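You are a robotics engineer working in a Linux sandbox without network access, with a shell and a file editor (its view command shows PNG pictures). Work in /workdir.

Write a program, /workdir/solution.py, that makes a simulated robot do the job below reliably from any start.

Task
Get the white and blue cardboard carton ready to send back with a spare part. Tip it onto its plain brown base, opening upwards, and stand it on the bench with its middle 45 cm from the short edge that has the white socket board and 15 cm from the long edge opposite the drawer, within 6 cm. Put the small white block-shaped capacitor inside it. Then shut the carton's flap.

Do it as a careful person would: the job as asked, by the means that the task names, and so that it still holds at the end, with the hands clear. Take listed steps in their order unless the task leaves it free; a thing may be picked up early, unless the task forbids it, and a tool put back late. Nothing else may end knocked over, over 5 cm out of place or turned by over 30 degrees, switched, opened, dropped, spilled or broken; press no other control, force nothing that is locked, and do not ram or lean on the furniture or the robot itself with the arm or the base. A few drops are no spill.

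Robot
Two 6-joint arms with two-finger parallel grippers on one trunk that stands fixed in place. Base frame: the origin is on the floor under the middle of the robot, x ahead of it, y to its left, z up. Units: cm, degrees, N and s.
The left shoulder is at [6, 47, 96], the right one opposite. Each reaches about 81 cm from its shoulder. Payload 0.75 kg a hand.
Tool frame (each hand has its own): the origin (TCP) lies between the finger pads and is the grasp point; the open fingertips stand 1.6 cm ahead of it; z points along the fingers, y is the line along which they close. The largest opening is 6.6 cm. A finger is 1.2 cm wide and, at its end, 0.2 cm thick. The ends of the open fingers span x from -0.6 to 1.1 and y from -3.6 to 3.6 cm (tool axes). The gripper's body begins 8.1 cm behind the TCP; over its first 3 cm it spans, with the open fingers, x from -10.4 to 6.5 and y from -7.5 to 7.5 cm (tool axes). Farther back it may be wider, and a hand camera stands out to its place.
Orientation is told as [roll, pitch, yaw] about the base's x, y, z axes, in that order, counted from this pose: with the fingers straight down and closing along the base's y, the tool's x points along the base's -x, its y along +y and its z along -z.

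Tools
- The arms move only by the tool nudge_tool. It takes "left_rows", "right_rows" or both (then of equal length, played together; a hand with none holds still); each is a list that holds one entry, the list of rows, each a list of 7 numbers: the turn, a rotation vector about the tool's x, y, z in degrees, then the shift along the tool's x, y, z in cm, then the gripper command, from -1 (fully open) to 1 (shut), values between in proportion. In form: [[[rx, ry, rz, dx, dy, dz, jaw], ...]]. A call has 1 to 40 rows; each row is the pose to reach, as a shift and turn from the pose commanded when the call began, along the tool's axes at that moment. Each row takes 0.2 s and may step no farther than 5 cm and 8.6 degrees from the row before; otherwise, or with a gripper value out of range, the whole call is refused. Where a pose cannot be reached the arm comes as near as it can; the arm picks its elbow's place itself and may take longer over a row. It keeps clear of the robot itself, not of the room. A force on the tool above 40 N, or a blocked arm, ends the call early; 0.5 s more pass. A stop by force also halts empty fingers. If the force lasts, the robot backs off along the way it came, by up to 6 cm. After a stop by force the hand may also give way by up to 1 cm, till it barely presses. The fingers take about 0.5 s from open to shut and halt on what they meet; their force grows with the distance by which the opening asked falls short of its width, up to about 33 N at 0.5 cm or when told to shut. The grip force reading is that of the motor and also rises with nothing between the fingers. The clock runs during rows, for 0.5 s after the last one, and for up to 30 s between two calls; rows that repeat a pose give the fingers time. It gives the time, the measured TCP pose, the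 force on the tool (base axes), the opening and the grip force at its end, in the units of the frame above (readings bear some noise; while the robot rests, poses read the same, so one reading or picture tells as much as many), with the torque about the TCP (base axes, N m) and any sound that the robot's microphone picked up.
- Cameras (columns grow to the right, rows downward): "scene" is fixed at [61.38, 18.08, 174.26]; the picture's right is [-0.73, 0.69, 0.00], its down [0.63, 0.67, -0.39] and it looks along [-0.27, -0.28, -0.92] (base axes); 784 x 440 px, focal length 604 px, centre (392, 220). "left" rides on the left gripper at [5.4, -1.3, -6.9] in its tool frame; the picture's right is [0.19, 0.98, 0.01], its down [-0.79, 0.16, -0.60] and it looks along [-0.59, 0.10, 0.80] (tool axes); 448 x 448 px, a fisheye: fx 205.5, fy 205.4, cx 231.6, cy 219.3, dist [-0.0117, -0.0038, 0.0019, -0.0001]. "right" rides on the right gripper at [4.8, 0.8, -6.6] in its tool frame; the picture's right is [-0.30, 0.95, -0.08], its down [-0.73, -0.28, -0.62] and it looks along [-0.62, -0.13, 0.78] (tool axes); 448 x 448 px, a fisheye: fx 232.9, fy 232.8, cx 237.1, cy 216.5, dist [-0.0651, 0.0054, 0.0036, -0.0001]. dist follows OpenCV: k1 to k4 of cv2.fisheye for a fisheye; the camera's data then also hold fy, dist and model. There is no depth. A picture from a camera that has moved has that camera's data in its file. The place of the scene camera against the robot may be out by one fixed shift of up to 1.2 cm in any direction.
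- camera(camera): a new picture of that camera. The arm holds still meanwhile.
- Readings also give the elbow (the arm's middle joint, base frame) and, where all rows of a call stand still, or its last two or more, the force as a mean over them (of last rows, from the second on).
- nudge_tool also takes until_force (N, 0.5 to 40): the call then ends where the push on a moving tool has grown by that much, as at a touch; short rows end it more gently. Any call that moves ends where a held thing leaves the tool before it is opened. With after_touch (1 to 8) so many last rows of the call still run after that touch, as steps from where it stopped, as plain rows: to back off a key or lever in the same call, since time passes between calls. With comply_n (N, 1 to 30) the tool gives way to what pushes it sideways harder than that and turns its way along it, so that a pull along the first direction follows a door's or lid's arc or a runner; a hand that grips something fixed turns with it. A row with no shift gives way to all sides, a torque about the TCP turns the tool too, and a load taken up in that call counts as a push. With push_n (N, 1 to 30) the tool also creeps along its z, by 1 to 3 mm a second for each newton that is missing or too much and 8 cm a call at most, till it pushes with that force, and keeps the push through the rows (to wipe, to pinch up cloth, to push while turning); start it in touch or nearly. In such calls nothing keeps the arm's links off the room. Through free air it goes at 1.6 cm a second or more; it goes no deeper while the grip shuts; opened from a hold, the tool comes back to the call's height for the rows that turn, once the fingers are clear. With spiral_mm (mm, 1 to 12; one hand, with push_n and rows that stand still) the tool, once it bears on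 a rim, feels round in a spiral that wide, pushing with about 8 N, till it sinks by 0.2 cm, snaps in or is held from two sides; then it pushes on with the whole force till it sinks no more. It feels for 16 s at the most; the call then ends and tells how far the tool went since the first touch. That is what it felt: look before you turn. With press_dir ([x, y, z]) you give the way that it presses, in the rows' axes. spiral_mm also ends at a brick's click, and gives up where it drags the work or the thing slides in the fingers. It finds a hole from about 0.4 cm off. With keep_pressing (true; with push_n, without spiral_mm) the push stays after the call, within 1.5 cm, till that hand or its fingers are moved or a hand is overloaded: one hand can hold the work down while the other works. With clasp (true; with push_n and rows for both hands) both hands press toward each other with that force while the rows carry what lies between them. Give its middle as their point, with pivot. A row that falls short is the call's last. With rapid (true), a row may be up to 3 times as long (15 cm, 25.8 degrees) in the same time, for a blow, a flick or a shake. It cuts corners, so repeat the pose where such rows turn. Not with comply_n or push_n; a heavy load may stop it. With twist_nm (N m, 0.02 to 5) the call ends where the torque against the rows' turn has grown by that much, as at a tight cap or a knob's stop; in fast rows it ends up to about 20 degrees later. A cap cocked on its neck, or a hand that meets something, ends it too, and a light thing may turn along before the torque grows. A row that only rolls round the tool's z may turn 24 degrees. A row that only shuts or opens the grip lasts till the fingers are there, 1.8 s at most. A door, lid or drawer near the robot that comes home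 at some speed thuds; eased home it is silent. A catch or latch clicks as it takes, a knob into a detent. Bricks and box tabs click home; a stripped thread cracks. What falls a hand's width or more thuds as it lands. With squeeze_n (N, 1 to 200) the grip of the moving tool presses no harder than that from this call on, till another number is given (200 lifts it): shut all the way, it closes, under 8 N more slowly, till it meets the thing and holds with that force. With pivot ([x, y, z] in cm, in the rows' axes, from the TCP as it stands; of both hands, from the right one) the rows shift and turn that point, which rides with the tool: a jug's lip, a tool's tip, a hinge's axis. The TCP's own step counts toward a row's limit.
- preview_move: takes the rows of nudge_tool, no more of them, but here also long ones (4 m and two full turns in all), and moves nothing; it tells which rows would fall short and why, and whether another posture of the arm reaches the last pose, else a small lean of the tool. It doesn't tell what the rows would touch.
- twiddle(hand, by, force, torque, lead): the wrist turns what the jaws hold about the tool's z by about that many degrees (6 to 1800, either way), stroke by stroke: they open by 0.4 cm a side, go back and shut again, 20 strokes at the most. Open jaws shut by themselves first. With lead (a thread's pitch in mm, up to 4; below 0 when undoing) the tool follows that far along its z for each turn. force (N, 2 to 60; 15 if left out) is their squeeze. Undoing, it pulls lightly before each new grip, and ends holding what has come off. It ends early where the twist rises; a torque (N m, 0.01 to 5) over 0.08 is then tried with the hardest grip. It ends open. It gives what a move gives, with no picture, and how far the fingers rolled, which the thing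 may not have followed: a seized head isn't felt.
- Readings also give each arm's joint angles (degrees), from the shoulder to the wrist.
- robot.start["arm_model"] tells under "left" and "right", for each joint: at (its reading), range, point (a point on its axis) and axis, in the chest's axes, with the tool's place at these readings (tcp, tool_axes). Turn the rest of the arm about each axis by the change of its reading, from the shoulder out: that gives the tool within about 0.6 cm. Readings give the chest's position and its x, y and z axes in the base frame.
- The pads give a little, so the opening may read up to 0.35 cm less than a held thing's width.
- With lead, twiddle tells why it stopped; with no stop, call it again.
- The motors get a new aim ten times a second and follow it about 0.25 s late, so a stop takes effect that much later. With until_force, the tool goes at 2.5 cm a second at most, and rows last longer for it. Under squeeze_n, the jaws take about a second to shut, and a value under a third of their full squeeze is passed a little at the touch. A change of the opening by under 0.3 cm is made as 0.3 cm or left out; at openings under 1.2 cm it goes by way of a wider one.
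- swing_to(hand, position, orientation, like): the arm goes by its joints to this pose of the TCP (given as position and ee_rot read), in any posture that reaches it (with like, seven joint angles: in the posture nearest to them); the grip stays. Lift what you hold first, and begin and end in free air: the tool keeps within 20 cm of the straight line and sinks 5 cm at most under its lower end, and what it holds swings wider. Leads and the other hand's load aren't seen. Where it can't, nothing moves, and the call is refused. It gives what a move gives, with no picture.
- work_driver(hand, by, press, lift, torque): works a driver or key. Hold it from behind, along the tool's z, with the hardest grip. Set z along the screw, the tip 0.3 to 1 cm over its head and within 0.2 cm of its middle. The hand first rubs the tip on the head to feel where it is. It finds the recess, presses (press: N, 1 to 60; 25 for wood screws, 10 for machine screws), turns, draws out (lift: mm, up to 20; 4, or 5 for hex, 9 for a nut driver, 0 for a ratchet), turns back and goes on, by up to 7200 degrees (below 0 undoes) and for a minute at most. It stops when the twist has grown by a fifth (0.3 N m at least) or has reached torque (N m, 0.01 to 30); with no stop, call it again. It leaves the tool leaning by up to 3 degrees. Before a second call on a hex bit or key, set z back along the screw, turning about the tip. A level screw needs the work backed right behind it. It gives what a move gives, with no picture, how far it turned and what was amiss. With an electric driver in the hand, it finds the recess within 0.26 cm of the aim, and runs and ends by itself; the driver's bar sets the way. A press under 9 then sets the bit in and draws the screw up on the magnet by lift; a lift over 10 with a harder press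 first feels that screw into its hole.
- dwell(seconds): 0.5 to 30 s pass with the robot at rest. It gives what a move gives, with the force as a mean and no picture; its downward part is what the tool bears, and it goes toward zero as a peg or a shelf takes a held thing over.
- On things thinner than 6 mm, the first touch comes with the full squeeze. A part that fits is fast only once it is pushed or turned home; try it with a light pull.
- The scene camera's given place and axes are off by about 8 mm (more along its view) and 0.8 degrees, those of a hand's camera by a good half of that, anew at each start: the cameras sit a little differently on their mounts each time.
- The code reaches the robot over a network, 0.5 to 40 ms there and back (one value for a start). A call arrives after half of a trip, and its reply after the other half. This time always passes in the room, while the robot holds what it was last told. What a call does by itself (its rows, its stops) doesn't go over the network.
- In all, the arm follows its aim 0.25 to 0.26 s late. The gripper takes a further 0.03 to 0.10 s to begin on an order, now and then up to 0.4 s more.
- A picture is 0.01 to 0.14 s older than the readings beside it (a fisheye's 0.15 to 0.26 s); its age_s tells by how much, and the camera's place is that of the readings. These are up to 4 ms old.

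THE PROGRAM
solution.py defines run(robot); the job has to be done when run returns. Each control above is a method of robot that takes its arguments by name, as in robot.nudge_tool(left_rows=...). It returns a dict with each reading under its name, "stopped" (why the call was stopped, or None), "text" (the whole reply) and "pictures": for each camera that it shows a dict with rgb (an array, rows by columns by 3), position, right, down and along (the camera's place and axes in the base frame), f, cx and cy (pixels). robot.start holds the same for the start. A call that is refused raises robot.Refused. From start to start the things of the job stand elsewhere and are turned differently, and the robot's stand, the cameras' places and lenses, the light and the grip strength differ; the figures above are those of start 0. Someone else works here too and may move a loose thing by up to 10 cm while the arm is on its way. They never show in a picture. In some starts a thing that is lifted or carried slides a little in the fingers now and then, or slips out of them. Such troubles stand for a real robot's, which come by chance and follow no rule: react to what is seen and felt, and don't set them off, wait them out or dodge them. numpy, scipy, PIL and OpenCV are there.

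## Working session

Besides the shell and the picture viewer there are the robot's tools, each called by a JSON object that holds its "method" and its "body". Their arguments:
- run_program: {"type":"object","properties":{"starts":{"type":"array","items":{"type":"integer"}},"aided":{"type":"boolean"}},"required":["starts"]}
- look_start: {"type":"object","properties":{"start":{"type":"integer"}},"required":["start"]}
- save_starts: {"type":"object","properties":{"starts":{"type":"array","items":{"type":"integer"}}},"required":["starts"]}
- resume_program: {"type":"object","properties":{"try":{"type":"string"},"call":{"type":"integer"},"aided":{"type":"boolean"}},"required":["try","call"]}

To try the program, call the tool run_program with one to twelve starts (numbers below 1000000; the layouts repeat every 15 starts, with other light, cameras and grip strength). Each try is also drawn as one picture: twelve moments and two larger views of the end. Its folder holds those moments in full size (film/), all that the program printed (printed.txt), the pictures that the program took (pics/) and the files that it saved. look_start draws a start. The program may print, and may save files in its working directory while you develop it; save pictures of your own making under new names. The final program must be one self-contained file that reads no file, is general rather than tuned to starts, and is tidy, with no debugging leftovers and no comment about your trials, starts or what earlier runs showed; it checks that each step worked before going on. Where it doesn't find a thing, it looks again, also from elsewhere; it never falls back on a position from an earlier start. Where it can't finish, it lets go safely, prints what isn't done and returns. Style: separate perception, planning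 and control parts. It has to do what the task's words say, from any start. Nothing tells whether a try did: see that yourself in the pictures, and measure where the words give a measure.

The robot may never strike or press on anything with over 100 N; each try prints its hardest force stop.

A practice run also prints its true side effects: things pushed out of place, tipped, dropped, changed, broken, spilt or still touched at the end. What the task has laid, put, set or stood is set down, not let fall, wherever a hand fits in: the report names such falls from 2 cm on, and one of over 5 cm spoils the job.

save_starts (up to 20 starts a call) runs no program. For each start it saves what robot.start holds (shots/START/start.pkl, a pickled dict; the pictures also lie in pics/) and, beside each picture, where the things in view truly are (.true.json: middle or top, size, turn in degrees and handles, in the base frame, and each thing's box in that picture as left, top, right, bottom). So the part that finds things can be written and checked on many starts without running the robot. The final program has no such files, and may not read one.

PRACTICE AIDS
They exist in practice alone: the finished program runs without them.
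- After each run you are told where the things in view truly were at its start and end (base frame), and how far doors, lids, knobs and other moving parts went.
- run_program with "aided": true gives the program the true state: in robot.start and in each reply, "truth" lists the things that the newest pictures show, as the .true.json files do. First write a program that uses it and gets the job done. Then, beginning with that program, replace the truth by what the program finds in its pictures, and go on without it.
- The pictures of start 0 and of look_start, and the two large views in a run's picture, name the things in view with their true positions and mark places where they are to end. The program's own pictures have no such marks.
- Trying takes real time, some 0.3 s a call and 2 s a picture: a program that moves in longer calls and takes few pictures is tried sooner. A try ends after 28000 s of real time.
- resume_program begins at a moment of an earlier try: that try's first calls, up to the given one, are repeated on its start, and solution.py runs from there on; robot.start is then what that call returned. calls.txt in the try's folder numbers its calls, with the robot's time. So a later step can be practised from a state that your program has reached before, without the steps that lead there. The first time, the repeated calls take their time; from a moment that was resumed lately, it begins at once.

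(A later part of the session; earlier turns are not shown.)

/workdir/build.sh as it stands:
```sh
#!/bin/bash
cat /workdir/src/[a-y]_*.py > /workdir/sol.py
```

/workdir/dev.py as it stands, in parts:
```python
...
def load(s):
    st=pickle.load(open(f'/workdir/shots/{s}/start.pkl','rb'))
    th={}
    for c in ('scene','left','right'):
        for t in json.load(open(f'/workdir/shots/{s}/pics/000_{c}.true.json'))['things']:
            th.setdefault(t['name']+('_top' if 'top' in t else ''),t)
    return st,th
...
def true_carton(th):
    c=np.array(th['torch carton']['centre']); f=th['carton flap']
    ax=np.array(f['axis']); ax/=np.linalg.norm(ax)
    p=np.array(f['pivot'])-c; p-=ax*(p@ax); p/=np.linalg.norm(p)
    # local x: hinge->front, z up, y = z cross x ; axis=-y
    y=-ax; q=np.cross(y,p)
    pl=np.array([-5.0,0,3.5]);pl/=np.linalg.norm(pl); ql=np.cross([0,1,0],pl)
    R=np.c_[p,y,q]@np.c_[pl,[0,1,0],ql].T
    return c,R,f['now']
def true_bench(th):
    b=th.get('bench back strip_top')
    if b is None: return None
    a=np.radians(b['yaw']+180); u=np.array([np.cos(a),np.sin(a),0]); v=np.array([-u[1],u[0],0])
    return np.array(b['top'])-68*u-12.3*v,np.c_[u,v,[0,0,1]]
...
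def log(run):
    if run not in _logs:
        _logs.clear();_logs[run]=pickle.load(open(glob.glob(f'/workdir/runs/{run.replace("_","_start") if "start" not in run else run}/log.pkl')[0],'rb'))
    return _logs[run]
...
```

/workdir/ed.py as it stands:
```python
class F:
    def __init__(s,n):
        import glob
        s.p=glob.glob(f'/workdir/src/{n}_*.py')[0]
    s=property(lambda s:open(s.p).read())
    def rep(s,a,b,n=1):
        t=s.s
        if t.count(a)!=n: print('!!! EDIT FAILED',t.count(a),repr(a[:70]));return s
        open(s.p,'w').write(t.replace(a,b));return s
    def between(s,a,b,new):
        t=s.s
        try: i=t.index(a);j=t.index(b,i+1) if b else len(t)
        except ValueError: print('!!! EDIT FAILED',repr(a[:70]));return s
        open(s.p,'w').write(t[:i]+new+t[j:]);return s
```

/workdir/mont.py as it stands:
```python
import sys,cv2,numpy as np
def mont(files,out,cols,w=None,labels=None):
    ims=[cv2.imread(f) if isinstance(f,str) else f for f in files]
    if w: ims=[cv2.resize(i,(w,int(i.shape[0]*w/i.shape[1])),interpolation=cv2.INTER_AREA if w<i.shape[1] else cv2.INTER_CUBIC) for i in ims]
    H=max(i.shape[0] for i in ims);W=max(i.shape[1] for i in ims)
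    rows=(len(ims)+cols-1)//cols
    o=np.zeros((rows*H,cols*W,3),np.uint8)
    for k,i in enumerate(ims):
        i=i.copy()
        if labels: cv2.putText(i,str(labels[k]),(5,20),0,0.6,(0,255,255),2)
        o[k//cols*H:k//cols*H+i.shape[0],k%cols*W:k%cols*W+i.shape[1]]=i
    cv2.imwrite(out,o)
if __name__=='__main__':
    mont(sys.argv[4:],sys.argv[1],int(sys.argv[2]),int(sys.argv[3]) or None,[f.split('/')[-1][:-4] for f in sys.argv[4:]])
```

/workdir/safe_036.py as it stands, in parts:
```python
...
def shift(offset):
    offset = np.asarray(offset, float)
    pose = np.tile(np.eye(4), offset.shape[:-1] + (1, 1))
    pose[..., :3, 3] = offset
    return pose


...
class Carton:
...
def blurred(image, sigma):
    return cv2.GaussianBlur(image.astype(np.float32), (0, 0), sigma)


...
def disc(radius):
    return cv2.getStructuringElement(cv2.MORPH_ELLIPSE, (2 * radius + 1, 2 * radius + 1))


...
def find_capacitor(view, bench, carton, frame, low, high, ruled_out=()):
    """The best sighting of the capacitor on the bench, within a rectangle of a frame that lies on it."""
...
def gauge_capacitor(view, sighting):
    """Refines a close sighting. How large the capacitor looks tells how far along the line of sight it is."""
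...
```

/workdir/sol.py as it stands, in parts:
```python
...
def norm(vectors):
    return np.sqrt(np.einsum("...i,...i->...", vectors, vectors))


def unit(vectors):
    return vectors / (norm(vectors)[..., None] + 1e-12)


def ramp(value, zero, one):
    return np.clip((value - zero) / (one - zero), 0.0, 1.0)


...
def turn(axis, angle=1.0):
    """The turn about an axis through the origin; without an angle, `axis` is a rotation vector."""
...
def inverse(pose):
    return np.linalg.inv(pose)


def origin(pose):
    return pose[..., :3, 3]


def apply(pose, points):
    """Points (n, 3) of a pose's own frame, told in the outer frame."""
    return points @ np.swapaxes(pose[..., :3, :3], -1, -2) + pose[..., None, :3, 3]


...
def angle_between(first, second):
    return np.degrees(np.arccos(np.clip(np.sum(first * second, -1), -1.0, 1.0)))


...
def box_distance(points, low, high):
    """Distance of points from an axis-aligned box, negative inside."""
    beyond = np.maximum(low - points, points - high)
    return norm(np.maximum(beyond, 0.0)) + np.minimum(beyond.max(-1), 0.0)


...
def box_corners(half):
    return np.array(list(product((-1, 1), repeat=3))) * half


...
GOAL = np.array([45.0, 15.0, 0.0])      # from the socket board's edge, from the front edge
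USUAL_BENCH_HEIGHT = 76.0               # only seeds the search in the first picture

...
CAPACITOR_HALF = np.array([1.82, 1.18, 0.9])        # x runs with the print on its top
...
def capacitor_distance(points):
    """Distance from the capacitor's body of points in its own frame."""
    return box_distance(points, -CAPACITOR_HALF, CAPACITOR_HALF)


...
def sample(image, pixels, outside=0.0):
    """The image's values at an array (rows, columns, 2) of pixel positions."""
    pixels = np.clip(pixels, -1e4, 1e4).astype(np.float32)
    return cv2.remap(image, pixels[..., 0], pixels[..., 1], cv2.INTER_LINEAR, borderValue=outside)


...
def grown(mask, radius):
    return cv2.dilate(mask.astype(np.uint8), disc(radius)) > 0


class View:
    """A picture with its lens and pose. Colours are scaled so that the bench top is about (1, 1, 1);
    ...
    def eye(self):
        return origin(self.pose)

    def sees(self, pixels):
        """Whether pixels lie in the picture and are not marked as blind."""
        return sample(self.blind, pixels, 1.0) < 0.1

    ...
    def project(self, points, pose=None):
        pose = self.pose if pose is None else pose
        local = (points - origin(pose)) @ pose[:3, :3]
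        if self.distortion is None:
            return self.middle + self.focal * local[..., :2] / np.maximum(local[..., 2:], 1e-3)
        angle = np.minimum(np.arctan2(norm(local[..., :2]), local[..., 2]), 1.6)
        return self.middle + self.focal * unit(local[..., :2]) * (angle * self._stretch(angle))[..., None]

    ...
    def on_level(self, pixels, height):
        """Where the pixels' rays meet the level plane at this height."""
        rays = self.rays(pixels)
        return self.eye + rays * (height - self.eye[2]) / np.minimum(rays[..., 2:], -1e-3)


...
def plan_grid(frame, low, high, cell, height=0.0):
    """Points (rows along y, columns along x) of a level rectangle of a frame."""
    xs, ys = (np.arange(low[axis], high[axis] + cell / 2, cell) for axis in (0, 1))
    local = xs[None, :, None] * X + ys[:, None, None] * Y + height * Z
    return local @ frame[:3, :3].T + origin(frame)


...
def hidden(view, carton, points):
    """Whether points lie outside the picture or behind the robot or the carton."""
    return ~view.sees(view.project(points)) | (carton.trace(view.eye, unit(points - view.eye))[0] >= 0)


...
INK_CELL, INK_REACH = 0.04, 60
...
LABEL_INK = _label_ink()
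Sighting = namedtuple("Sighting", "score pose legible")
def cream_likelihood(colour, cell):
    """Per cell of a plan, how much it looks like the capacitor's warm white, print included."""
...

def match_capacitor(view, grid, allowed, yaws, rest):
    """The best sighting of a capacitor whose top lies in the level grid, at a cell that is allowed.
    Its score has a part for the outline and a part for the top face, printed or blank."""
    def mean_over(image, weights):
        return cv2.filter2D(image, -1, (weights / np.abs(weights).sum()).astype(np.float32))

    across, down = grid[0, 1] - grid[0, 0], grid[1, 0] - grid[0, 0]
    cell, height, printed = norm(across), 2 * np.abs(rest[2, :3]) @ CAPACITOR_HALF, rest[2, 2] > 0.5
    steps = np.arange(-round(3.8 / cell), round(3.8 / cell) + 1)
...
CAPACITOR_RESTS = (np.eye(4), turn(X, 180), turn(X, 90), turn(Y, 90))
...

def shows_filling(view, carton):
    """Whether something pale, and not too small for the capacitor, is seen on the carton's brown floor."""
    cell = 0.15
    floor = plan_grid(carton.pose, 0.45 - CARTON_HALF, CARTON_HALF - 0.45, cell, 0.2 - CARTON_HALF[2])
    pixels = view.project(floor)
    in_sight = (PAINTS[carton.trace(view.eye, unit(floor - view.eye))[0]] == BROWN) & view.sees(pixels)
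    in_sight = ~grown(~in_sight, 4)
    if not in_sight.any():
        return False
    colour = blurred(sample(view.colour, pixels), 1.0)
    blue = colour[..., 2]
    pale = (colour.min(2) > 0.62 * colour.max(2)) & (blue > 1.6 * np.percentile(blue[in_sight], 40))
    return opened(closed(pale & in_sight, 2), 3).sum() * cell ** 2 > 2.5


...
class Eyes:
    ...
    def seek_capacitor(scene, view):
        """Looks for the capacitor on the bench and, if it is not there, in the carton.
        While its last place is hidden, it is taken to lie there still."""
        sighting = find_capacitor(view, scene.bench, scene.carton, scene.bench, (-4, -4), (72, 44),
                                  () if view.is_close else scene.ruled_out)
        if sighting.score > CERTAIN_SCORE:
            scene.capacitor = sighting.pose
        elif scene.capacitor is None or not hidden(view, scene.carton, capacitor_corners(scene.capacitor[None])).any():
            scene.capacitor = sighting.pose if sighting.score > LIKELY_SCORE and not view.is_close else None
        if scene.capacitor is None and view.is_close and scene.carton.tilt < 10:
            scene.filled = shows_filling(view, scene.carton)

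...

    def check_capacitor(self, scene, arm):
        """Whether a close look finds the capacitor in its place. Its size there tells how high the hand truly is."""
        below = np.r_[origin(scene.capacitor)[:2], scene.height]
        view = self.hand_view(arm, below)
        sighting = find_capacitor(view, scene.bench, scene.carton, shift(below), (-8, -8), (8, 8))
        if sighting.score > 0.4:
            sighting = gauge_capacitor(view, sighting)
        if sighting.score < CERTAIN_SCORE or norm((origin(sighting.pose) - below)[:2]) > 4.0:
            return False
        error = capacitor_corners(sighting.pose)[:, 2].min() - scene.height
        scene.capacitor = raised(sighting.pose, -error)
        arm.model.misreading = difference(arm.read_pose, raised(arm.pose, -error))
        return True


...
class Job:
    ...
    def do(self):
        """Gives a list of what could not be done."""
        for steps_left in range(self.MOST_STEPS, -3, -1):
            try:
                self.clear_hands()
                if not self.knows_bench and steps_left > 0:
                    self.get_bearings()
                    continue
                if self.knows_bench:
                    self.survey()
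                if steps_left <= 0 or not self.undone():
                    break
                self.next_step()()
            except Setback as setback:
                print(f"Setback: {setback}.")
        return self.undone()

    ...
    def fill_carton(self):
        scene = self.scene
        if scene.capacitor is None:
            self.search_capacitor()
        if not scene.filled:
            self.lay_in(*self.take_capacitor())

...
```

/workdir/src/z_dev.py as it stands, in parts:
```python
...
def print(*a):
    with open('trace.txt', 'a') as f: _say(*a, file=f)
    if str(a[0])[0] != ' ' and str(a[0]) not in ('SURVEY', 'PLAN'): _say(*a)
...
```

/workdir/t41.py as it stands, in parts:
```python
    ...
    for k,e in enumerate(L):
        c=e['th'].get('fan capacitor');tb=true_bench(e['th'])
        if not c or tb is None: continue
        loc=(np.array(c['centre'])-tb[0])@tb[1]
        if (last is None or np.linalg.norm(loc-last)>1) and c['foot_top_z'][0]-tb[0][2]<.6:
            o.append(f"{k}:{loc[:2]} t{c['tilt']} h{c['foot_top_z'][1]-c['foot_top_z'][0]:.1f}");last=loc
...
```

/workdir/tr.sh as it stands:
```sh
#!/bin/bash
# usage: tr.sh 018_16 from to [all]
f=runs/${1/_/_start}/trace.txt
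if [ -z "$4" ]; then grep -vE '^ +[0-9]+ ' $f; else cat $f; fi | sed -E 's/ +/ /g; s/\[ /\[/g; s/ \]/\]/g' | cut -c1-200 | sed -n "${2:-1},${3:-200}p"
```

```bash
cd /workdir && grep -cE "^  (cap|gauge)" runs/038_start1006/trace.txt runs/038_start310/trace.txt; tail -12 runs/038_start1006/solution.py | cut -c1-160; grep -n "_cap\b\|_cap(" solution.py | head; ./tr.sh 038_1006 182 200 a | cut -c1-140
```

```text
runs/038_start1006/trace.txt:0
runs/038_start310/trace.txt:0
_wrap(globals(), 'plan_drop', lambda r, *a: print('  drop %.1f' % r.cost))
exec(open('/workdir/src/z_extra.txt').read())
_init = Job.__init__
def _jinit(s, r):
    global _JOB; _JOB = s; _init(s, r)
Job.__init__ = _jinit
_run = run
def run(robot):
    t = _time.time()
    try: _run(_Spy(robot))
    finally:
        _pickle.dump(_LOG, open('log.pkl', 'wb')); _pickle.dump(_Q, open('q.pkl', 'wb')); print('real', round(_time.time() - t))
SURVEY 40 [45.8 -17.8 81.3] tilt 0.5 flap 117.7 | true low 76.5 tilt 0.3 flap 117.1 err [-0.2 0. 0.5][-0.3 -1.5 1.3] bench 77.7 miss 1.0 cup
 drop 67.4
 drop 0.6
 drop 67.4
 drop 0.6
PLAN take the capacitor right 3.2 z [-0. 0.4 -0.9]
 169 go.swing r 29 t 346.9 [41.6 -3.3 89.3] F [-14. -23. 0.] w 5.47 g 0.0 
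 170 take_capacitor.grip r 3 t 348.0 [41.6 -3.3 89.3] F [-13. -23. -1.] w 5.47 g 0.1 
PLAN take the capacitor right 5.9 z [0. -0.2 -1.]
 172 take_capacitor.grip r 3 t 350.3 [41.7 -3.4 89.3] F [-13. -22. -1.] w 4.15 g 0.0 
 173 take_capacitor.glide r 8 t 352.4 [46.6 -5. 80.6] F [-17. -21. 4.] w 4.15 g 0.1 
PLAN take the capacitor right 3.0 z [0.1 -0.2 -1.]
 175 take_capacitor.grip r 3 t 354.7 [46.7 -4.9 80.7] F [-4. -3. 8.] w 5.35 g 0.1 
 176 take_capacitor.glide r 6 t 356.4 [48.3 -1.4 80.6] F [-16. -19. 15.] w 5.33 g 0.0 
 177 settle.glide r 4 t 357.7 [48.5 -1.1 80.6] F [14. 16. 26.] w 5.28 g 0.1 
Setback: the arm fell short of its aim.
 178 go.swing r 31 t 364.6 [20. -46. 118.7] F [8. 2. 11.] w 5.35 g 0.1 
SURVEY 43 [45.9 -18.6 81.3] tilt 0.5 flap 117.9 | true low 76.5 tilt 0.1 flap 117.7 err [-0.3 0.5 0.4][-0.4 -1.5 1.3] bench 77.7 miss 1.8 cu
 drop 73.8
```

```bash
cd /workdir && mkdir -p capset && cat > t42.py <<'E'
from dev import *
import sol as S,os
runs=sorted(p.split('/')[1] for p in glob.glob('runs/*/log.pkl'))
runs=[r for r in runs if r[:3]>=sys.argv[1]]
for run in runs:
    if os.path.exists(f'capset/{run}.pkl'): continue
    try: L=log(run)
    except Exception as x: print(run,x);continue
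    out=[];seen=set()
    for k,e in enumerate(L[:-1]):
        w=e['who'];c=e['th'].get('fan capacitor');tb=true_bench(e['th']);n=L[k+1]['scene']
        kind='check' if 'check_capacitor' in w else 'survey' if 'survey' in w and not e['side'] else 'search' if e['side'] and ('search_capacitor' in w or 'get_bearings' in w or '_tumble' in w) else None
        if not kind or not c or tb is None or n[0][0,3]<-400: continue
        on=abs(c['foot_top_z'][0]-tb[0][2])<.6 and np.linalg.norm((np.array(c['centre'])-e['th']['torch carton']['centre'])[:2])>5.5
        key=(kind,tuple(np.round(c['centre'])),tuple(np.round(e['pose'][:3,3]/3)),tuple(np.round(n[1][:3,3]/5)))
        if key in seen or (kind=='survey' and not on and 'off' in seen): continue
        seen.add(key)
        if kind=='survey' and not on: seen.add('off')
        pose=e['pose']
        if e['side'] and e.get('fit'): pose=e['fit'][2]@S.inverse(e['tool'])@pose
        off=n[0][:3,3]-tb[0]
        p=np.array(c['centre']);p=S.apply(n[0],((p-tb[0])@tb[1])[None])[0]
        h=c['foot_top_z'][1]-c['foot_top_z'][0]
        pic=dict(e['pic']);pic['rgb']=cv2.imencode('.png',pic['rgb'])[1]
        out.append(dict(run=run.replace('start',''),k=k,kind=kind,pic=pic,pose=pose,blind=np.packbits(e['blind']),bench=n[0],carton=n[1:3],guess=e['scene'][3],on=on,p=p,yaw=c['yaw'],rest=0 if c['tilt']<30 else 1 if c['tilt']>150 else 2 if h<3 else 3))
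    pickle.dump(out,open(f'capset/{run}.pkl','wb'))
E
time python t42.py 029; du -sh capset; cat > capdev.py <<'E'
from dev import *
import sol as S
def items(pat='*'):
    for f in sorted(glob.glob(f'/workdir/capset/{pat}.pkl')):
        yield from pickle.load(open(f,'rb'))
def view(e,key='rgb'):
    pic=dict(e['pic']);pic['rgb']=cv2.imdecode(e['pic']['rgb'] if key=='rgb' else e[key],1)
    f=e['guess'][:3,3] if e['kind']=='check' else e['carton'][0][:3,3]
    v=S.View(pic,np.r_[f[:2],e['bench'][2,3]],e['pose'].copy());v.blind=np.unpackbits(e['blind'])[:v.blind.size].reshape(v.blind.shape).astype(np.float32);return v
E
python - <<'E'
from capdev import *
from collections import Counter
print(Counter((e['kind'],e['on'],e['rest']) for e in items()))
E
```

```text
299M	capset
Counter({('check', np.True_, 0): 229, ('survey', np.True_, 0): 222, ('search', np.True_, 0): 92, ('survey', np.False_, 0): 65, ('check', np.True_, 1): 17, ('check', np.True_, 2): 13, ('search', np.True_, 1): 8, ('survey', np.True_, 2): 5, ('survey', np.True_, 1): 5, ('survey', np.False_, 2): 4, ('survey', np.False_, 1): 3, ('search', np.True_, 2): 3, ('check', np.False_, 2): 3, ('check', np.True_, 3): 2, ('search', np.False_, 0): 1, ('search', np.True_, 3): 1, ('survey', np.True_, 3): 1, ('search', np.False_, 2): 1})
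real	0m8.875s
user	0m6.775s
sys	0m2.092s
```

```bash
cd /workdir && cat > t43.py <<'E'
from capdev import *
from mont import mont
ims=[];lab=[]
for e in items():
    if e['on'] and e['rest'] and e['run']!='038_315' or (e['run']=='038_315' and 27<e['k']<33):
        v=view(e);q=v.project(e['p'])
        if not v.sees(q[None,None])[0,0]: continue
        w=int(11*v.focal[0]/S.norm(e['p']-v.eye))
        ims.append(cv2.getRectSubPix(np.clip(v.colour[...,::-1]*170,0,255).astype(np.uint8),(w,w),tuple(map(float,q))));lab.append(f"{e['run'][4:]}:{e['k']} r{e['rest']}")
mont(ims,'v/a.png',9,160,lab)
E
python t43.py
```

```text
(no output)
```

View /workdir/v/a.png

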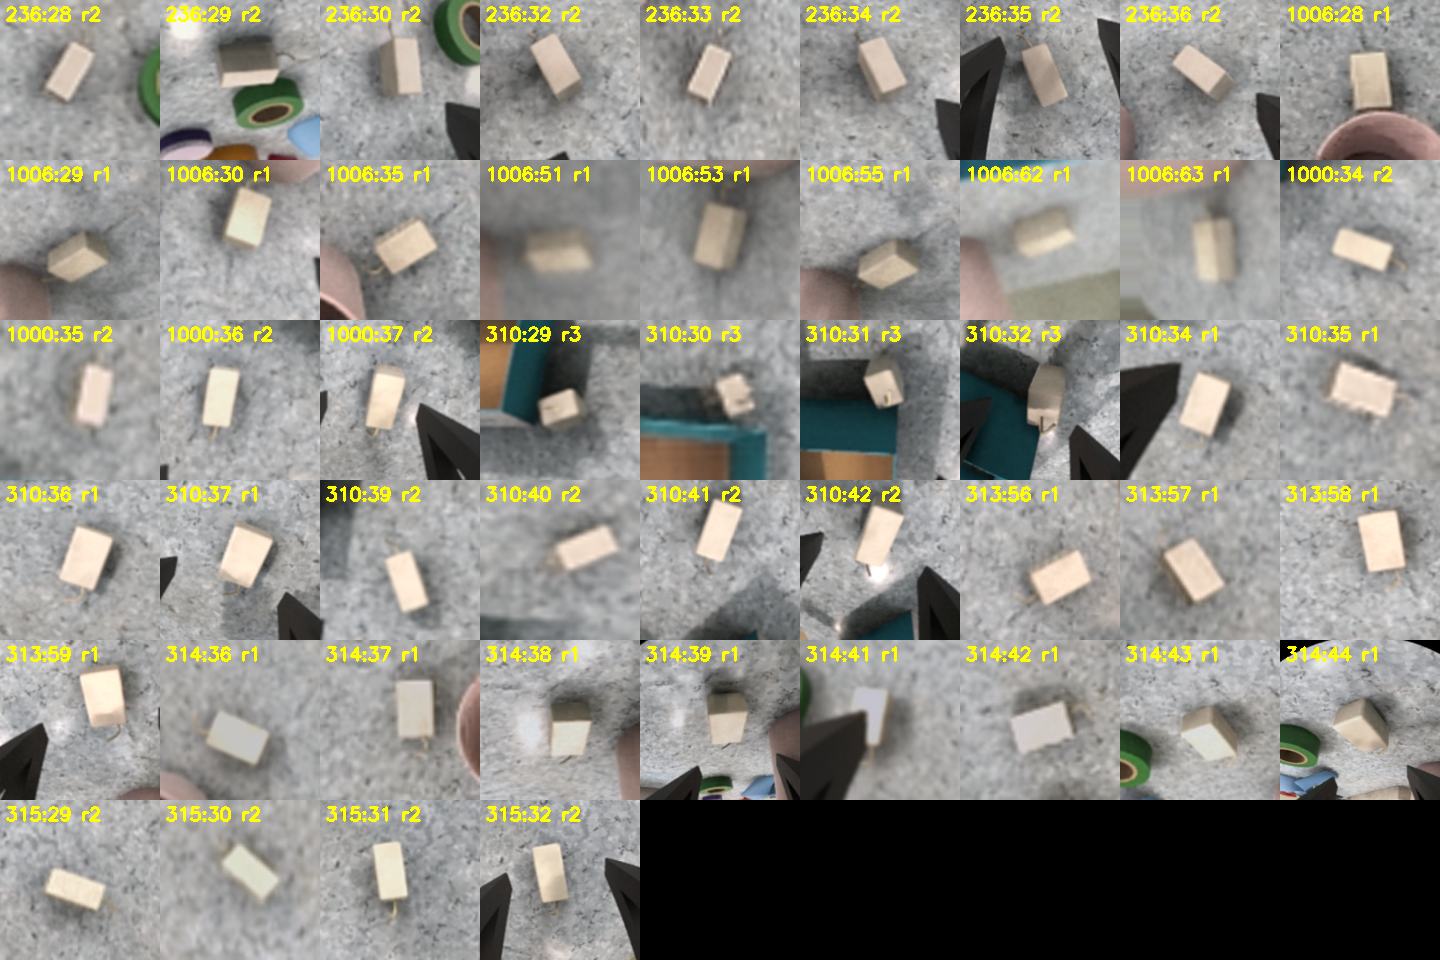

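```bash
cd /workdir && cat > t44.py <<'E'
# adds print-wiped copies and the exact seen pose of printed capacitors
from capdev import *
import safe_036 as O
from multiprocessing import Pool
cv2.setNumThreads(1)
def do(f):
    E=pickle.load(open(f,'rb'));rng=np.random.default_rng(0)
    for e in E:
        if not e['on'] or e['rest'] or 'tried' in e: continue
        e['tried']=1;v=view(e);b=np.r_[e['p'][:2],e['bench'][2,3]]
        s=O.find_capacitor(v,e['bench'],S.Carton(*e['carton']),S.shift(b),(-7,-7),(7,7))
        if s.score<.6: continue
        if v.is_close: s=O.gauge_capacitor(v,s)
        if not s.legible or s.score<1: continue
        e['seen']=s.pose
        top=S.apply(s.pose,np.array([[-1,-1,1],[1,-1,1],[1,1,1],[-1,1,1]])*(S.CAPACITOR_HALF-[.22,.14,0]));q=v.project(top)
        rgb=cv2.imdecode(e['pic']['rgb'],1);m=cv2.fillPoly(np.zeros(rgb.shape[:2],np.uint8),[np.round(q*16).astype(np.int32)],1,shift=4)
        ppc=v.focal[0]/S.norm(top[0]-v.eye)
        c=cv2.morphologyEx(rgb,cv2.MORPH_CLOSE,S.disc(int(.45*ppc+1))).astype(np.float32)
        c=S.blurred(c*m[...,None],.25*ppc)/(S.blurred(m,.25*ppc)[...,None]+1e-6)
        c=np.where(c>252,255,c*.97)+rng.normal(0,2,c.shape)
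        e['blank']=cv2.imencode('.png',np.where(m[...,None]>0,np.clip(c,0,255),rgb).astype(np.uint8))[1]
    pickle.dump(E,open(f,'wb'))
Pool(2).map(do,sorted(glob.glob('capset/*.pkl')),1)
E
time OMP_NUM_THREADS=1 OPENBLAS_NUM_THREADS=1 python t44.py; python - <<'E'
from capdev import *
from mont import mont
from collections import Counter
E=list(items());print(Counter((e['kind'],'blank' in e) for e in E if e['on'] and not e['rest']))
ims=[]
for e in [e for e in E if 'blank' in e][::13]:
    v=view(e,'blank');p=e['seen'][:3,3];q=v.project(p);w=int(11*v.focal[0]/S.norm(p-v.eye))
    ims.append(cv2.getRectSubPix(np.clip(v.colour[...,::-1]*170,0,255).astype(np.uint8),(w,w),tuple(map(float,q))))
mont(ims[:36],'v/a.png',12,110)
E
```

```text
Counter({('check', True): 209, ('survey', True): 197, ('search', False): 46, ('search', True): 46, ('survey', False): 25, ('check', False): 20})
real	2m30.213s
user	4m53.281s
sys	0m2.534s
```

View /workdir/v/a.png

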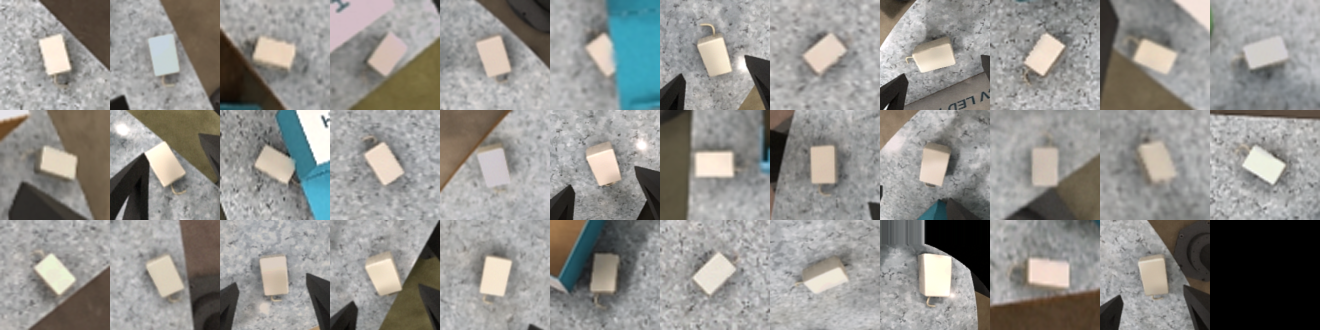

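```bash
cd /workdir && cat > t45.py <<'E'
from capdev import *
from sol import *
from capdev import view as mkview
from multiprocessing import Pool
cv2.setNumThreads(1)
def feats(view,grid,allowed,yaws,rest):
    def mean_over(image, weights):
        return cv2.filter2D(image.astype(np.float32), -1, (weights / np.abs(weights).sum()).astype(np.float32))
    across, down = grid[0, 1] - grid[0, 0], grid[1, 0] - grid[0, 0]
    cell, height = norm(across), 2 * np.abs(rest[2, :3]) @ CAPACITOR_HALF
    steps = np.arange(-round(3.8 / cell), round(3.8 / cell) + 1)
    around = steps[None, :, None] * across + steps[:, None, None] * down
    to_eye = view.eye - grid.mean((0, 1))
    foot = to_eye * (1, 1, 0) * height / (to_eye[2] + height)
    blur = max(0.7 * norm(to_eye) / view.focal[0], 0.8 * cell)
    pixels=view.project(grid);colour = sample(view.colour, pixels)
    cream = cream_likelihood(colour, cell);clip=sample(view.clipped,pixels)
    level=np.log(blurred(colour[...,0],0.12/cell)+0.1)
    gy,gx=np.gradient(level,cell)
    rough=np.hypot(gx,gy)
    best=np.full(grid.shape[:2],-9.);F=np.zeros(grid.shape[:2]+(11,),np.float32)
    for yaw in yaws:
        pose = turn(Z, yaw) @ rest
        local, slant = around @ pose[:3, :3], foot @ pose[:3, :3]
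        outside = np.min([capacitor_distance(local - part * slant) for part in (0, 0.5, 1)], 0)
        top = capacitor_distance(local) < -0.35
        ax=np.flatnonzero(np.abs(pose[2,:3])<.5)
        sl=[(gx*(pose[:3,a]@across)+gy*(pose[:3,a]@down)).astype(np.float32)/np.float32(cell) for a in ax]
        sides=[];s2=[]
        for i,a in enumerate(ax):
            for sg in(-1,1):
                w=np.exp(-((local[...,a]*sg-CAPACITOR_HALF[a])/.15)**2)*(np.abs(local[...,ax[1-i]])<CAPACITOR_HALF[ax[1-i]]-.15)
                sides.append(mean_over(ramp(-sg*sl[i]-2*np.abs(sl[1-i]),0,.25),w))
        o=np.mean(sides,0);mn=np.min(sides,0);ins=mean_over(np.maximum(cream,clip),outside<0)
        sm=mean_over(ramp(rough,.3,.1),top)
        sc=o+.3*mn+.3*ins+.3*sm
        f=[o,mn,ins,sm,mean_over(cream,outside<0),mean_over(cream,(outside>blur)&(outside<1.)),*[mean_over(c,top) for c in cv2.split(colour)],0*o+yaw,0*o]
        m=(sc>best)&allowed;best[m]=sc[m];F[m]=np.stack([x[m] for x in f],-1)
    pk=np.argwhere((best>=ndimage.maximum_filter(best,int(3/cell)))&(best>0))
    pk=pk[np.argsort(-best[tuple(pk.T)])[:4]]
    return [(best[tuple(p)],grid[tuple(p)],F[tuple(p)]) for p in pk]
def do(e):
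    v=mkview(e,'blank' if 'blank' in e else 'rgb');c=Carton(*e['carton']);b=e['bench'];out=[]
    fr,lo,hi=(shift(np.r_[e['guess'][:2,3],b[2,3]]),(-8,-8),(8,8)) if e['kind']=='check' else (b,(-4,-4),(72,44))
    for r in (1,2,3):
        rest=CAPACITOR_RESTS[r]
        grid = plan_grid(fr, lo, hi, 0.14 if e['kind']=='check' else 0.2, 2 * np.abs(rest[2, :3]) @ CAPACITOR_HALF)
        allowed = ~grown(hidden(v, c, grid), 4) & (apply(inverse(b), grid)[..., :2].min(2) > -1.0)
        p=e['seen'][:3,3] if 'seen' in e else e['p']
        p=v.on_level(v.project(p+[0,0,.9]),grid[0,0,2])
        for sc,g,f in feats(v,grid,allowed,range(0,180,12),rest):
            out.append(dict(run=e['run'],k=e['k'],kind=e['kind'],r=r,rest=e['rest'] or 1,syn='blank' in e,d=norm((g-p)[:2]),sc=sc,f=f,g=g,uv=apply(inverse(b),g[None])[0,:2],slant=angle_between(unit(v.eye-g),Z),dist=norm(v.eye-g)))
    return out
E=[e for e in items() if 'blank' in e or (e['on'] and e['rest'] and not(e['run']=='038_315' and e['k']>32))]
E=[e for i,e in enumerate(E) if e['kind']!='survey' or e['rest'] or i%3==0]
R=sum(Pool(2).map(do,E,4),[]);pickle.dump(R,open('cand.pkl','wb'))
E
time OMP_NUM_THREADS=1 OPENBLAS_NUM_THREADS=1 python t45.py; cat > t46.py <<'E'
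import pickle,numpy as np
from itertools import groupby
np.set_printoptions(precision=2,suppress=True,linewidth=200)
R=pickle.load(open('cand.pkl','rb'))
P={};N={}
for key,g in groupby(R,lambda r:(r['kind'],r['run'],r['k'])):
    g=list(g);p=[x for x in g if x['d']<2.5];n=[x for x in g if x['d']>4]
    if p:P.setdefault((key[0],g[0]['syn']),[]).append(max(p,key=lambda x:x['sc']))
    else: print('miss',key)
    if n:N.setdefault(key[0],[]).append(max(n,key=lambda x:x['sc']))
print('sc o mn ins sm cream ring R G B')
for k,v in P.items():
    A=np.array([[x['sc'],*x['f'][:9]] for x in v]);print(k,len(v),'rest ok',np.mean([x['r']==x['rest'] for x in v]).round(2));print(np.percentile(A,[2,10,50,95],axis=0))
for k,v in N.items():
    A=np.array([[x['sc'],*x['f'][:9]] for x in v]);print('NEG',k,len(v),np.percentile(A[:,0],[50,90,98]))
    for x in sorted(v,key=lambda x:-x['sc'])[:5]:print(x['run'],x['k'],x['r'],x['uv'],round(x['slant']),round(x['sc'],2),x['f'][:9])
print('low');
for x in sorted(sum(P.values(),[]),key=lambda x:x['sc'])[:24]:print(x['run'],x['k'],x['kind'],x['r'],x['rest'],round(x['slant']),round(x['dist']),round(x['sc'],2),x['f'][:9])
E
python t46.py
```

```text
miss ('check', '030_236', 31)
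miss ('check', '030_236', 32)
miss ('check', '033_251', 42)
miss ('search', '037_1006', 33)
miss ('check', '037_1006', 36)
miss ('check', '037_1006', 37)
miss ('check', '037_1006', 43)
miss ('check', '037_1006', 44)
miss ('check', '037_1006', 62)
miss ('check', '037_1006', 63)
miss ('search', '038_314', 41)
sc o mn ins sm cream ring R G B
('survey', True) 70 rest ok 0.97
[[1.34 0.65 0.42 0.79 0.71 0.38 0.02 0.99 0.94 0.85]
 [1.61 0.83 0.73 0.84 0.88 0.76 0.06 1.21 1.15 1.06]
 [1.72 0.89 0.83 0.97 0.96 0.97 0.12 1.36 1.29 1.19]
 [1.81 0.95 0.93 1.   0.99 1.   0.3  1.52 1.42 1.32]]
('check', True) 208 rest ok 0.98
[[1.22 0.6  0.24 0.6  0.71 0.31 0.03 1.07 0.98 0.89]
 [1.49 0.76 0.59 0.86 0.88 0.67 0.05 1.19 1.1  1.01]
 [1.68 0.87 0.81 0.93 0.98 0.92 0.11 1.34 1.25 1.17]
 [1.8  0.93 0.9  0.99 1.   0.99 0.26 1.52 1.41 1.29]]
('search', True) 46 rest ok 0.93
[[1.18 0.6  0.01 0.52 0.81 0.23 0.01 1.08 0.98 0.88]
 [1.47 0.78 0.59 0.75 0.9  0.41 0.04 1.15 1.08 0.98]
 [1.65 0.87 0.8  0.87 0.95 0.84 0.15 1.28 1.21 1.14]
 [1.75 0.93 0.89 1.   1.   1.   0.39 1.47 1.36 1.25]]
('survey', False) 11 rest ok 1.0
[[1.46 0.82 0.68 0.74 0.68 0.53 0.02 1.23 1.12 1.01]
 [1.58 0.82 0.72 0.92 0.93 0.69 0.06 1.23 1.13 1.02]
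 [1.72 0.89 0.83 0.98 0.97 0.97 0.15 1.29 1.2  1.15]
 [1.75 0.91 0.86 0.99 0.99 0.99 0.34 1.42 1.31 1.21]]
('check', False) 24 rest ok 0.83
[[1.05 0.53 0.13 0.61 0.61 0.6  0.02 0.91 0.83 0.75]
 [1.21 0.62 0.36 0.71 0.68 0.71 0.06 1.19 1.09 0.95]
 [1.6  0.85 0.74 0.9  0.95 0.9  0.1  1.32 1.26 1.16]
 [1.74 0.91 0.84 0.99 1.   0.98 0.33 1.53 1.4  1.27]]
('search', False) 10 rest ok 1.0
[[1.35 0.69 0.37 0.71 0.7  0.43 0.03 1.09 0.99 0.87]
 [1.53 0.81 0.71 0.77 0.84 0.66 0.03 1.14 1.05 0.93]
 [1.66 0.89 0.83 0.83 0.93 0.83 0.1  1.38 1.27 1.17]
 [1.72 0.91 0.85 0.97 0.98 0.97 0.42 1.49 1.37 1.26]]
NEG survey 81 [1.14 1.41 1.5 ]
032_253 40 3 [-0.4 42.8] 25 1.6 [0.9  0.86 0.59 0.9  0.59 0.31 1.18 1.06 0.96]
033_267 32 3 [-0.2 42.8] 30 1.58 [0.91 0.75 0.63 0.85 0.63 0.34 1.22 1.1  0.98]
031_242 26 3 [ 0.6 43. ] 30 1.45 [0.74 0.54 0.86 0.97 0.86 0.55 1.23 1.13 1.03]
038_313 52 3 [-0.2 43. ] 31 1.43 [0.79 0.64 0.57 0.9  0.57 0.38 1.18 1.06 0.92]
038_313 57 3 [-0.2 43. ] 31 1.43 [0.79 0.69 0.57 0.87 0.57 0.38 1.18 1.06 0.92]
NEG check 241 [0.71 0.87 0.97]
029_224 22 2 [24.36  3.42] 35 1.03 [0.46 0.   0.92 0.97 0.04 0.07 1.16 1.09 1.17]
029_230 23 3 [28.86  1.86] 34 1.01 [0.43 0.06 0.89 0.99 0.19 0.05 1.27 1.14 1.19]
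038_311 36 3 [16.55 15.36] 55 1.0 [ 0.42 -0.    0.93  1.    0.93  0.59  1.08  0.93  0.88]
029_250 28 3 [32.31 -0.91] 33 0.98 [0.51 0.15 0.48 0.94 0.48 0.33 0.72 0.58 0.52]
030_236 31 3 [35.11 22.54] 79 0.98 [0.65 0.01 0.18 0.9  0.18 0.04 1.33 1.21 1.25]
NEG search 58 [1.09 1.18 1.26]
034_275 2 3 [ 0.6 43. ] 40 1.38 [0.8  0.59 0.48 0.87 0.48 0.5  1.25 1.13 1.01]
029_223 2 2 [ 5.4 31.6] 38 1.27 [0.61 0.32 0.98 0.91 0.98 0.71 1.17 1.08 0.97]
032_249 2 3 [ 1.8 43. ] 43 1.2 [0.71 0.   0.66 0.96 0.66 0.52 1.08 0.99 0.86]
038_310 2 3 [ 1.4 42.6] 46 1.19 [0.72 0.25 0.58 0.75 0.58 0.36 1.11 1.01 0.91]
035_307 2 3 [ 1. 43.] 44 1.19 [0.7  0.02 0.65 0.96 0.65 0.59 1.27 1.16 1.03]
low
033_251 45 check 1 1 67 11 0.7 [0.23 0.   0.84 0.73 0.84 0.26 0.97 0.9  0.82]
038_314 44 check 1 1 57 9 1.03 [0.52 0.08 0.8  0.82 0.8  0.16 1.26 1.16 1.04]
038_310 32 check 1 3 33 12 1.08 [0.55 0.34 0.88 0.57 0.88 0.17 0.84 0.77 0.69]
033_260 2 search 2 1 32 38 1.1 [0.54 0.01 0.89 0.98 0.89 0.34 1.24 1.17 1.14]
034_271 27 check 1 1 52 12 1.14 [0.6  0.24 0.96 0.61 0.96 0.09 1.09 0.98 0.87]
031_244 48 check 2 1 12 18 1.17 [0.59 0.   0.98 0.96 0.98 0.29 1.43 1.33 1.22]
037_1006 55 check 3 1 55 18 1.18 [0.6  0.19 0.77 0.97 0.77 0.41 1.2  1.1  0.97]
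032_248 2 search 1 1 21 35 1.19 [0.72 0.46 0.26 0.87 0.26 0.   1.23 1.19 1.17]
038_311 32 check 1 1 55 10 1.2 [0.59 0.27 0.8  0.95 0.8  0.12 1.16 1.07 0.97]
034_275 2 search 2 1 39 40 1.2 [0.61 0.   1.   0.96 1.   0.52 1.27 1.18 1.05]
029_235 28 check 1 1 25 11 1.21 [0.6  0.24 0.91 0.88 0.91 0.11 1.13 1.02 0.92]
038_312 3 survey 2 1 7 95 1.23 [0.66 0.41 0.81 0.68 0.81 0.1  1.35 1.3  1.19]
034_273 28 check 1 1 32 19 1.26 [0.69 0.   0.92 0.97 0.92 0.3  1.25 1.19 1.14]
038_1006 62 check 1 1 27 12 1.27 [0.72 0.6  0.59 0.62 0.59 0.08 1.02 0.99 0.89]
038_314 43 check 2 1 55 18 1.27 [0.66 0.43 0.58 1.   0.56 0.34 1.29 1.3  1.25]
034_277 28 check 1 1 40 10 1.27 [0.7  0.31 0.85 0.75 0.85 0.03 1.23 1.14 1.05]
038_311 42 check 1 1 58 10 1.27 [0.62 0.36 0.86 0.96 0.86 0.04 1.23 1.14 1.03]
030_236 29 check 2 2 59 18 1.29 [0.71 0.58 0.64 0.7  0.64 0.11 1.33 1.24 1.16]
035_307 27 check 1 1 35 11 1.29 [0.67 0.45 0.87 0.76 0.87 0.03 1.14 1.05 0.96]
037_1006 51 search 1 1 58 48 1.31 [0.66 0.29 0.97 0.92 0.97 0.48 1.15 1.06 0.94]
033_264 33 check 1 1 21 20 1.32 [0.76 0.64 0.29 0.96 0.29 0.23 1.21 1.18 1.2 ]
032_251 16 survey 1 1 63 113 1.33 [0.61 0.44 0.98 0.99 0.98 0.07 1.21 1.16 1.06]
033_251 32 survey 1 1 63 114 1.34 [0.64 0.38 0.98 0.97 0.98 0.14 1.24 1.18 1.08]
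034_280 28 check 1 1 27 12 1.36 [0.69 0.48 0.92 0.85 0.92 0.1  1.16 1.05 0.93]
real	3m59.919s
user	7m48.750s
sys	0m2.406s
```

```bash
cd /workdir && python - <<'E'
from ed import F
d=F('d')
d.between('def match_capacitor(','def shows_filling(','''def mean_over(image, weights):
    """For each place of the weights' middle on the image, the weighted mean under them."""
    return cv2.filter2D(image.astype(np.float32), -1, (weights / np.abs(weights).sum()).astype(np.float32))


def print_likeness(lightness, ink, top):
    """Per cell, how well (0 to 1) the lightness round it follows the ink on the top face."""
    spread = np.sqrt(np.maximum(mean_over(lightness ** 2, top) - mean_over(lightness, top) ** 2, 0))
    ink = (ink - ink[top].mean()) * top
    likeness = -mean_over(lightness, ink) * np.abs(ink[top]).mean() / ink[top].std() / np.hypot(spread, 0.02)
    return ramp(likeness, 0.3, 0.95)


def blank_likeness(slope, local, rotation):
    """Per cell, how much (0 to 1) it lies amid a smooth face that is lighter than its surroundings on all sides."""
    level = np.flatnonzero(np.abs(rotation[2]) < 0.5)
    slope, sides = slope @ rotation.astype(np.float32), []
    for (across, along), sign in product((level, level[::-1]), (-1, 1)):
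        edge = (np.exp(-((sign * local[..., across] - CAPACITOR_HALF[across]) / 0.15) ** 2)
                * (np.abs(local[..., along]) < CAPACITOR_HALF[along] - 0.15))
        sides.append(mean_over(ramp(-sign * slope[..., across] - 2 * np.abs(slope[..., along]), 0.0, 0.25), edge))
    smooth = mean_over(ramp(norm(slope), 0.3, 0.1), capacitor_distance(local) < -0.35)
    return (0.8 * np.mean(sides, 0) + 0.2 * np.min(sides, 0)) * (0.6 + 0.4 * smooth)


def match_capacitor(view, grid, handicap, yaws, rest):
    """The best sighting of a capacitor whose top lies in the level grid. Its score has a part for the
    silhouette and a part for the top face, printed or blank, less the cell's handicap."""
    across, down = grid[0, 1] - grid[0, 0], grid[1, 0] - grid[0, 0]
    cell, height, printed = norm(across), 2 * np.abs(rest[2, :3]) @ CAPACITOR_HALF, rest[2, 2] > 0.5
    steps = np.arange(-round(3.8 / cell), round(3.8 / cell) + 1)
    around = steps[None, :, None] * across + steps[:, None, None] * down
    to_eye = view.eye - grid.mean((0, 1))
    foot = to_eye * (1, 1, 0) * height / (to_eye[2] + height)    # where its underside shows in the grid
    blur = max(0.7 * norm(to_eye) / view.focal[0], 0.8 * cell)
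    colour, clipped = (sample(image, view.project(grid)) for image in (view.colour, view.clipped))
    cream, lightness = cream_likelihood(colour, cell), blurred(colour[..., 2], 0.6)
    slope = np.dstack(np.gradient(np.log(blurred(colour[..., 0], 0.12 / cell) + 0.1), cell))
    slope = (slope @ unit(np.array([down, across]))).astype(np.float32)
    label = blurred(LABEL_INK, blur / INK_CELL)
    best = Sighting(-np.inf, None, False)
    for yaw in yaws:
        pose = turn(Z, yaw) @ rest
        local, slant = around @ pose[:3, :3], foot @ pose[:3, :3]
        outside = np.min([capacitor_distance(local - part * slant) for part in (0, 0.5, 1)], 0)
        shape = (mean_over(cream if printed else np.maximum(cream, clipped), outside < 0)
                 - 1.5 * mean_over(cream, (outside > blur) & (outside < 1.0)))
        if printed:
            ink = sample(label, local[..., :2] / INK_CELL + INK_REACH)
            face = print_likeness(lightness, ink, capacitor_distance(local) < -0.15)
            score = shape + 1.2 * face - handicap
        else:
            face = blank_likeness(slope, local, pose[:3, :3])
            score = 0.5 * shape + 1.4 * face - handicap
        at = np.unravel_index(score.argmax(), score.shape)
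        if score[at] > best.score:
            best = Sighting(score[at], shift(grid[at] - height / 2 * Z) @ pose, printed and face[at] > 0.42)
    return best


# The ways in which the capacitor can rest, each with a handicap for how seldom it does.
CAPACITOR_RESTS = ((np.eye(4), 0.0), (turn(X, 180), 0.0), (turn(X, 90), 0.02), (turn(Y, 90), 0.15))
LIKELY_SCORE, CERTAIN_SCORE = 0.8, 1.0


def find_capacitor(view, bench, carton, frame, low, high, ruled_out=(), refine=lambda view, sighting: sighting):
    """The best sighting of the capacitor on the bench, within a rectangle of a frame that lies on it."""
    sightings = []
    for rest, rarity in CAPACITOR_RESTS:
        grid = plan_grid(frame, low, high, 0.14 if view.is_close else 0.2, 2 * np.abs(rest[2, :3]) @ CAPACITOR_HALF)
        local = apply(inverse(bench), grid)[..., :2]
        barred = grown(hidden(view, carton, grid), 4) | (local.min(2) < -1.0) | (box_distance(local, *SOCKET_BOARD) < 0)
        handicap = 9.0 * barred + 0.4 * sum(norm((grid - place)[..., :2]) < 2.5 for place in ruled_out)
        sighting = match_capacitor(view, grid, handicap, range(0, 360 if rest[2, 2] > 0.5 else 180, 12), rest)
        if sighting.score > 0.4:
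            sighting = refine(view, sighting)
        if sighting.legible and sighting.score > CERTAIN_SCORE:
            return sighting
        sightings.append(sighting._replace(score=sighting.score - rarity))
    return max(sightings, key=lambda sighting: sighting.score)


def gauge_capacitor(view, sighting):
    """Refines a close sighting. How large the capacitor looks tells how far along the line of sight it is."""
    top = origin(sighting.pose) + np.abs(sighting.pose[2, :3]) @ CAPACITOR_HALF * Z
    rest = shift(-origin(sighting.pose)) @ sighting.pose
    options = []
    for rise in np.arange(-2.1, 2.2, 0.3):
        grid = plan_grid(shift(view.on_level(view.project(top), top[2] + rise)), (-4.5, -4.5), (4.5, 4.5), 0.1)
        option = match_capacitor(view, grid, 9.0 * (norm(grid - grid.mean((0, 1))) > 0.7), (-6, -3, 0, 3, 6), rest)
        options.append(option._replace(score=option.score - 0.01 * rise ** 2))
    return max(options, key=lambda option: option.score)


''')
F('a').rep('''USUAL_BENCH_HEIGHT = 76.0 ''','''SOCKET_BOARD = (np.array([-5.0, 29.0]), np.array([10.0, 70.0]))     # the part of the bench that it takes up
USUAL_BENCH_HEIGHT = 76.0 ''')
f=F('f')
f.rep('''        sighting = find_capacitor(view, scene.bench, scene.carton, scene.bench, (-4, -4), (72, 44),
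                                  () if view.is_close else scene.ruled_out)''','''        sighting = find_capacitor(view, scene.bench, scene.carton, scene.bench, (-4, -4), (72, 44), scene.ruled_out)''')
f.rep('''shift(below), (-8, -8), (8, 8))
        if sighting.score > 0.4:
            sighting = gauge_capacitor(view, sighting)
''','''shift(below), (-8, -8), (8, 8),
                                  refine=gauge_capacitor)
''')
E
./build.sh; cat > t47.py <<'E'
from capdev import *
from sol import *
from capdev import view as mkview
from multiprocessing import Pool
import time
cv2.setNumThreads(1)
def do(a):
    e,key=a;v=mkview(e,key);c=Carton(*e['carton']);b=e['bench'];t=time.process_time()
    if e['kind']=='check': s=find_capacitor(v,b,c,shift(np.r_[e['guess'][:2,3],b[2,3]]),(-8,-8),(8,8),refine=gauge_capacitor)
    else: s=find_capacitor(v,b,c,b,(-4,-4),(72,44))
    p=e['seen'][:3,3] if 'seen' in e else e['p']
    vis=e['on'] and not hidden(v,c,(p+box_corners(np.array([1.3,1.3,0]))+[0,0,.9])[None]).any() and (e['kind']!='check' or norm((p-e['guess'][:3,3])[:2])<5)
    r=int(np.argmax([x[0][2,:3]@s.pose[2,:3] for x in CAPACITOR_RESTS]))
    return dict(run=e['run'],k=e['k'],kind=e['kind'],key=key,vis=vis,rest=e['rest'] or int(key=='blank'),r=r,sc=s.score,leg=s.legible,d=norm((origin(s.pose)-p)[:2]),dz=s.pose[2,3]-p[2],uv=apply(inverse(b),origin(s.pose)[None])[0,:2],t=time.process_time()-t,seen='seen' in e)
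E=[e for e in items() if not(e['run']=='038_315' and e['k']>32) and e['kind'] in sys.argv[1].split(',')]
st=int(sys.argv[2])
J=[(e,'rgb') for i,e in enumerate(E) if 'blank' not in e or i%st==0]+[(e,'blank') for i,e in enumerate(E) if 'blank' in e and i%st==0]
R=Pool(2).map(do,J,4);pickle.dump(R,open(f'res_{sys.argv[1]}.pkl','wb'))
E
cat > t48.py <<'E'
import pickle,sys,numpy as np
np.set_printoptions(precision=2,suppress=True,linewidth=200)
R=pickle.load(open(f'res_{sys.argv[1]}.pkl','rb'));f=lambda x:f"{x['run']}:{x['k']} {x['key'][0]} r{x['r']}/{x['rest']} {x['sc']:.2f} d{x['d']:.1f} dz{x['dz']:.1f} {np.round(x['uv'])}"
for kind in sys.argv[1].split(','):
  for name,t in (('printed',lambda x:x['rest']==0),('wiped',lambda x:x['key']=='blank'),('real blank',lambda x:x['rest'] and x['key']=='rgb')):
    V=[x for x in R if x['vis'] and t(x) and x['kind']==kind];bad=[x for x in V if x['d']>3 or x['sc']<1 or max(x['r'],1)!=max(x['rest'],1)]
    print(kind,name,len(V),'score',np.percentile([x['sc'] for x in V],[2,10,50]),'dz',np.percentile([x['dz'] for x in V],[2,10,50,90,98]),'t %.1f'%max(x['t'] for x in V),'bad',len(bad));print('  ',' | '.join(map(f,bad)))
  V=[x for x in R if not x['vis'] and x['d']>4 and x['kind']==kind]
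  print(kind,'absent',len(V),np.percentile([x['sc'] for x in V],[50,90,100]),' | '.join(f(x) for x in sorted(V,key=lambda x:-x['sc'])[:10] if x['sc']>.75))
E
time OMP_NUM_THREADS=1 OPENBLAS_NUM_THREADS=1 python t47.py check 1; python t48.py check
```

```text
!!! EDIT FAILED 0 '        sighting = find_capacitor(view, scene.bench, scene.carton, sce'
!!! EDIT FAILED 0 'shift(below), (-8, -8), (8, 8))\n        if sighting.score > 0.4:\n     '
check printed 204 score [1.01 1.37 1.84] dz [-0.3 -0.3  0.   0.3  0.3] t 3.1 bad 4
   038_1006:42 r r0/0 0.54 d5.1 dz-2.1 [32. 18.] | 038_1006:44 r r1/0 0.73 d7.0 dz-1.8 [32. 23.] | 038_1006:45 r r1/0 0.94 d1.7 dz1.2 [34. 18.] | 038_1006:51 r r2/0 0.74 d2.2 dz-0.3 [35. 18.]
check wiped 190 score [1.16 1.43 1.64] dz [-0.6 -0.6 -0.3  0.   0.3] t 3.3 bad 1
   033_251:45 b r0/1 0.97 d1.4 dz-0.3 [18. 17.]
check real blank 20 score [1.02 1.32 1.56] dz [-0.8  -0.6  -0.02  0.33  0.79] t 3.1 bad 1
   038_314:44 r r1/1 0.93 d1.4 dz-0.6 [25. 20.]
check absent 10 [0.48 0.55 0.6 ] 
real	8m21.099s
user	16m21.013s
sys	0m6.044s
```

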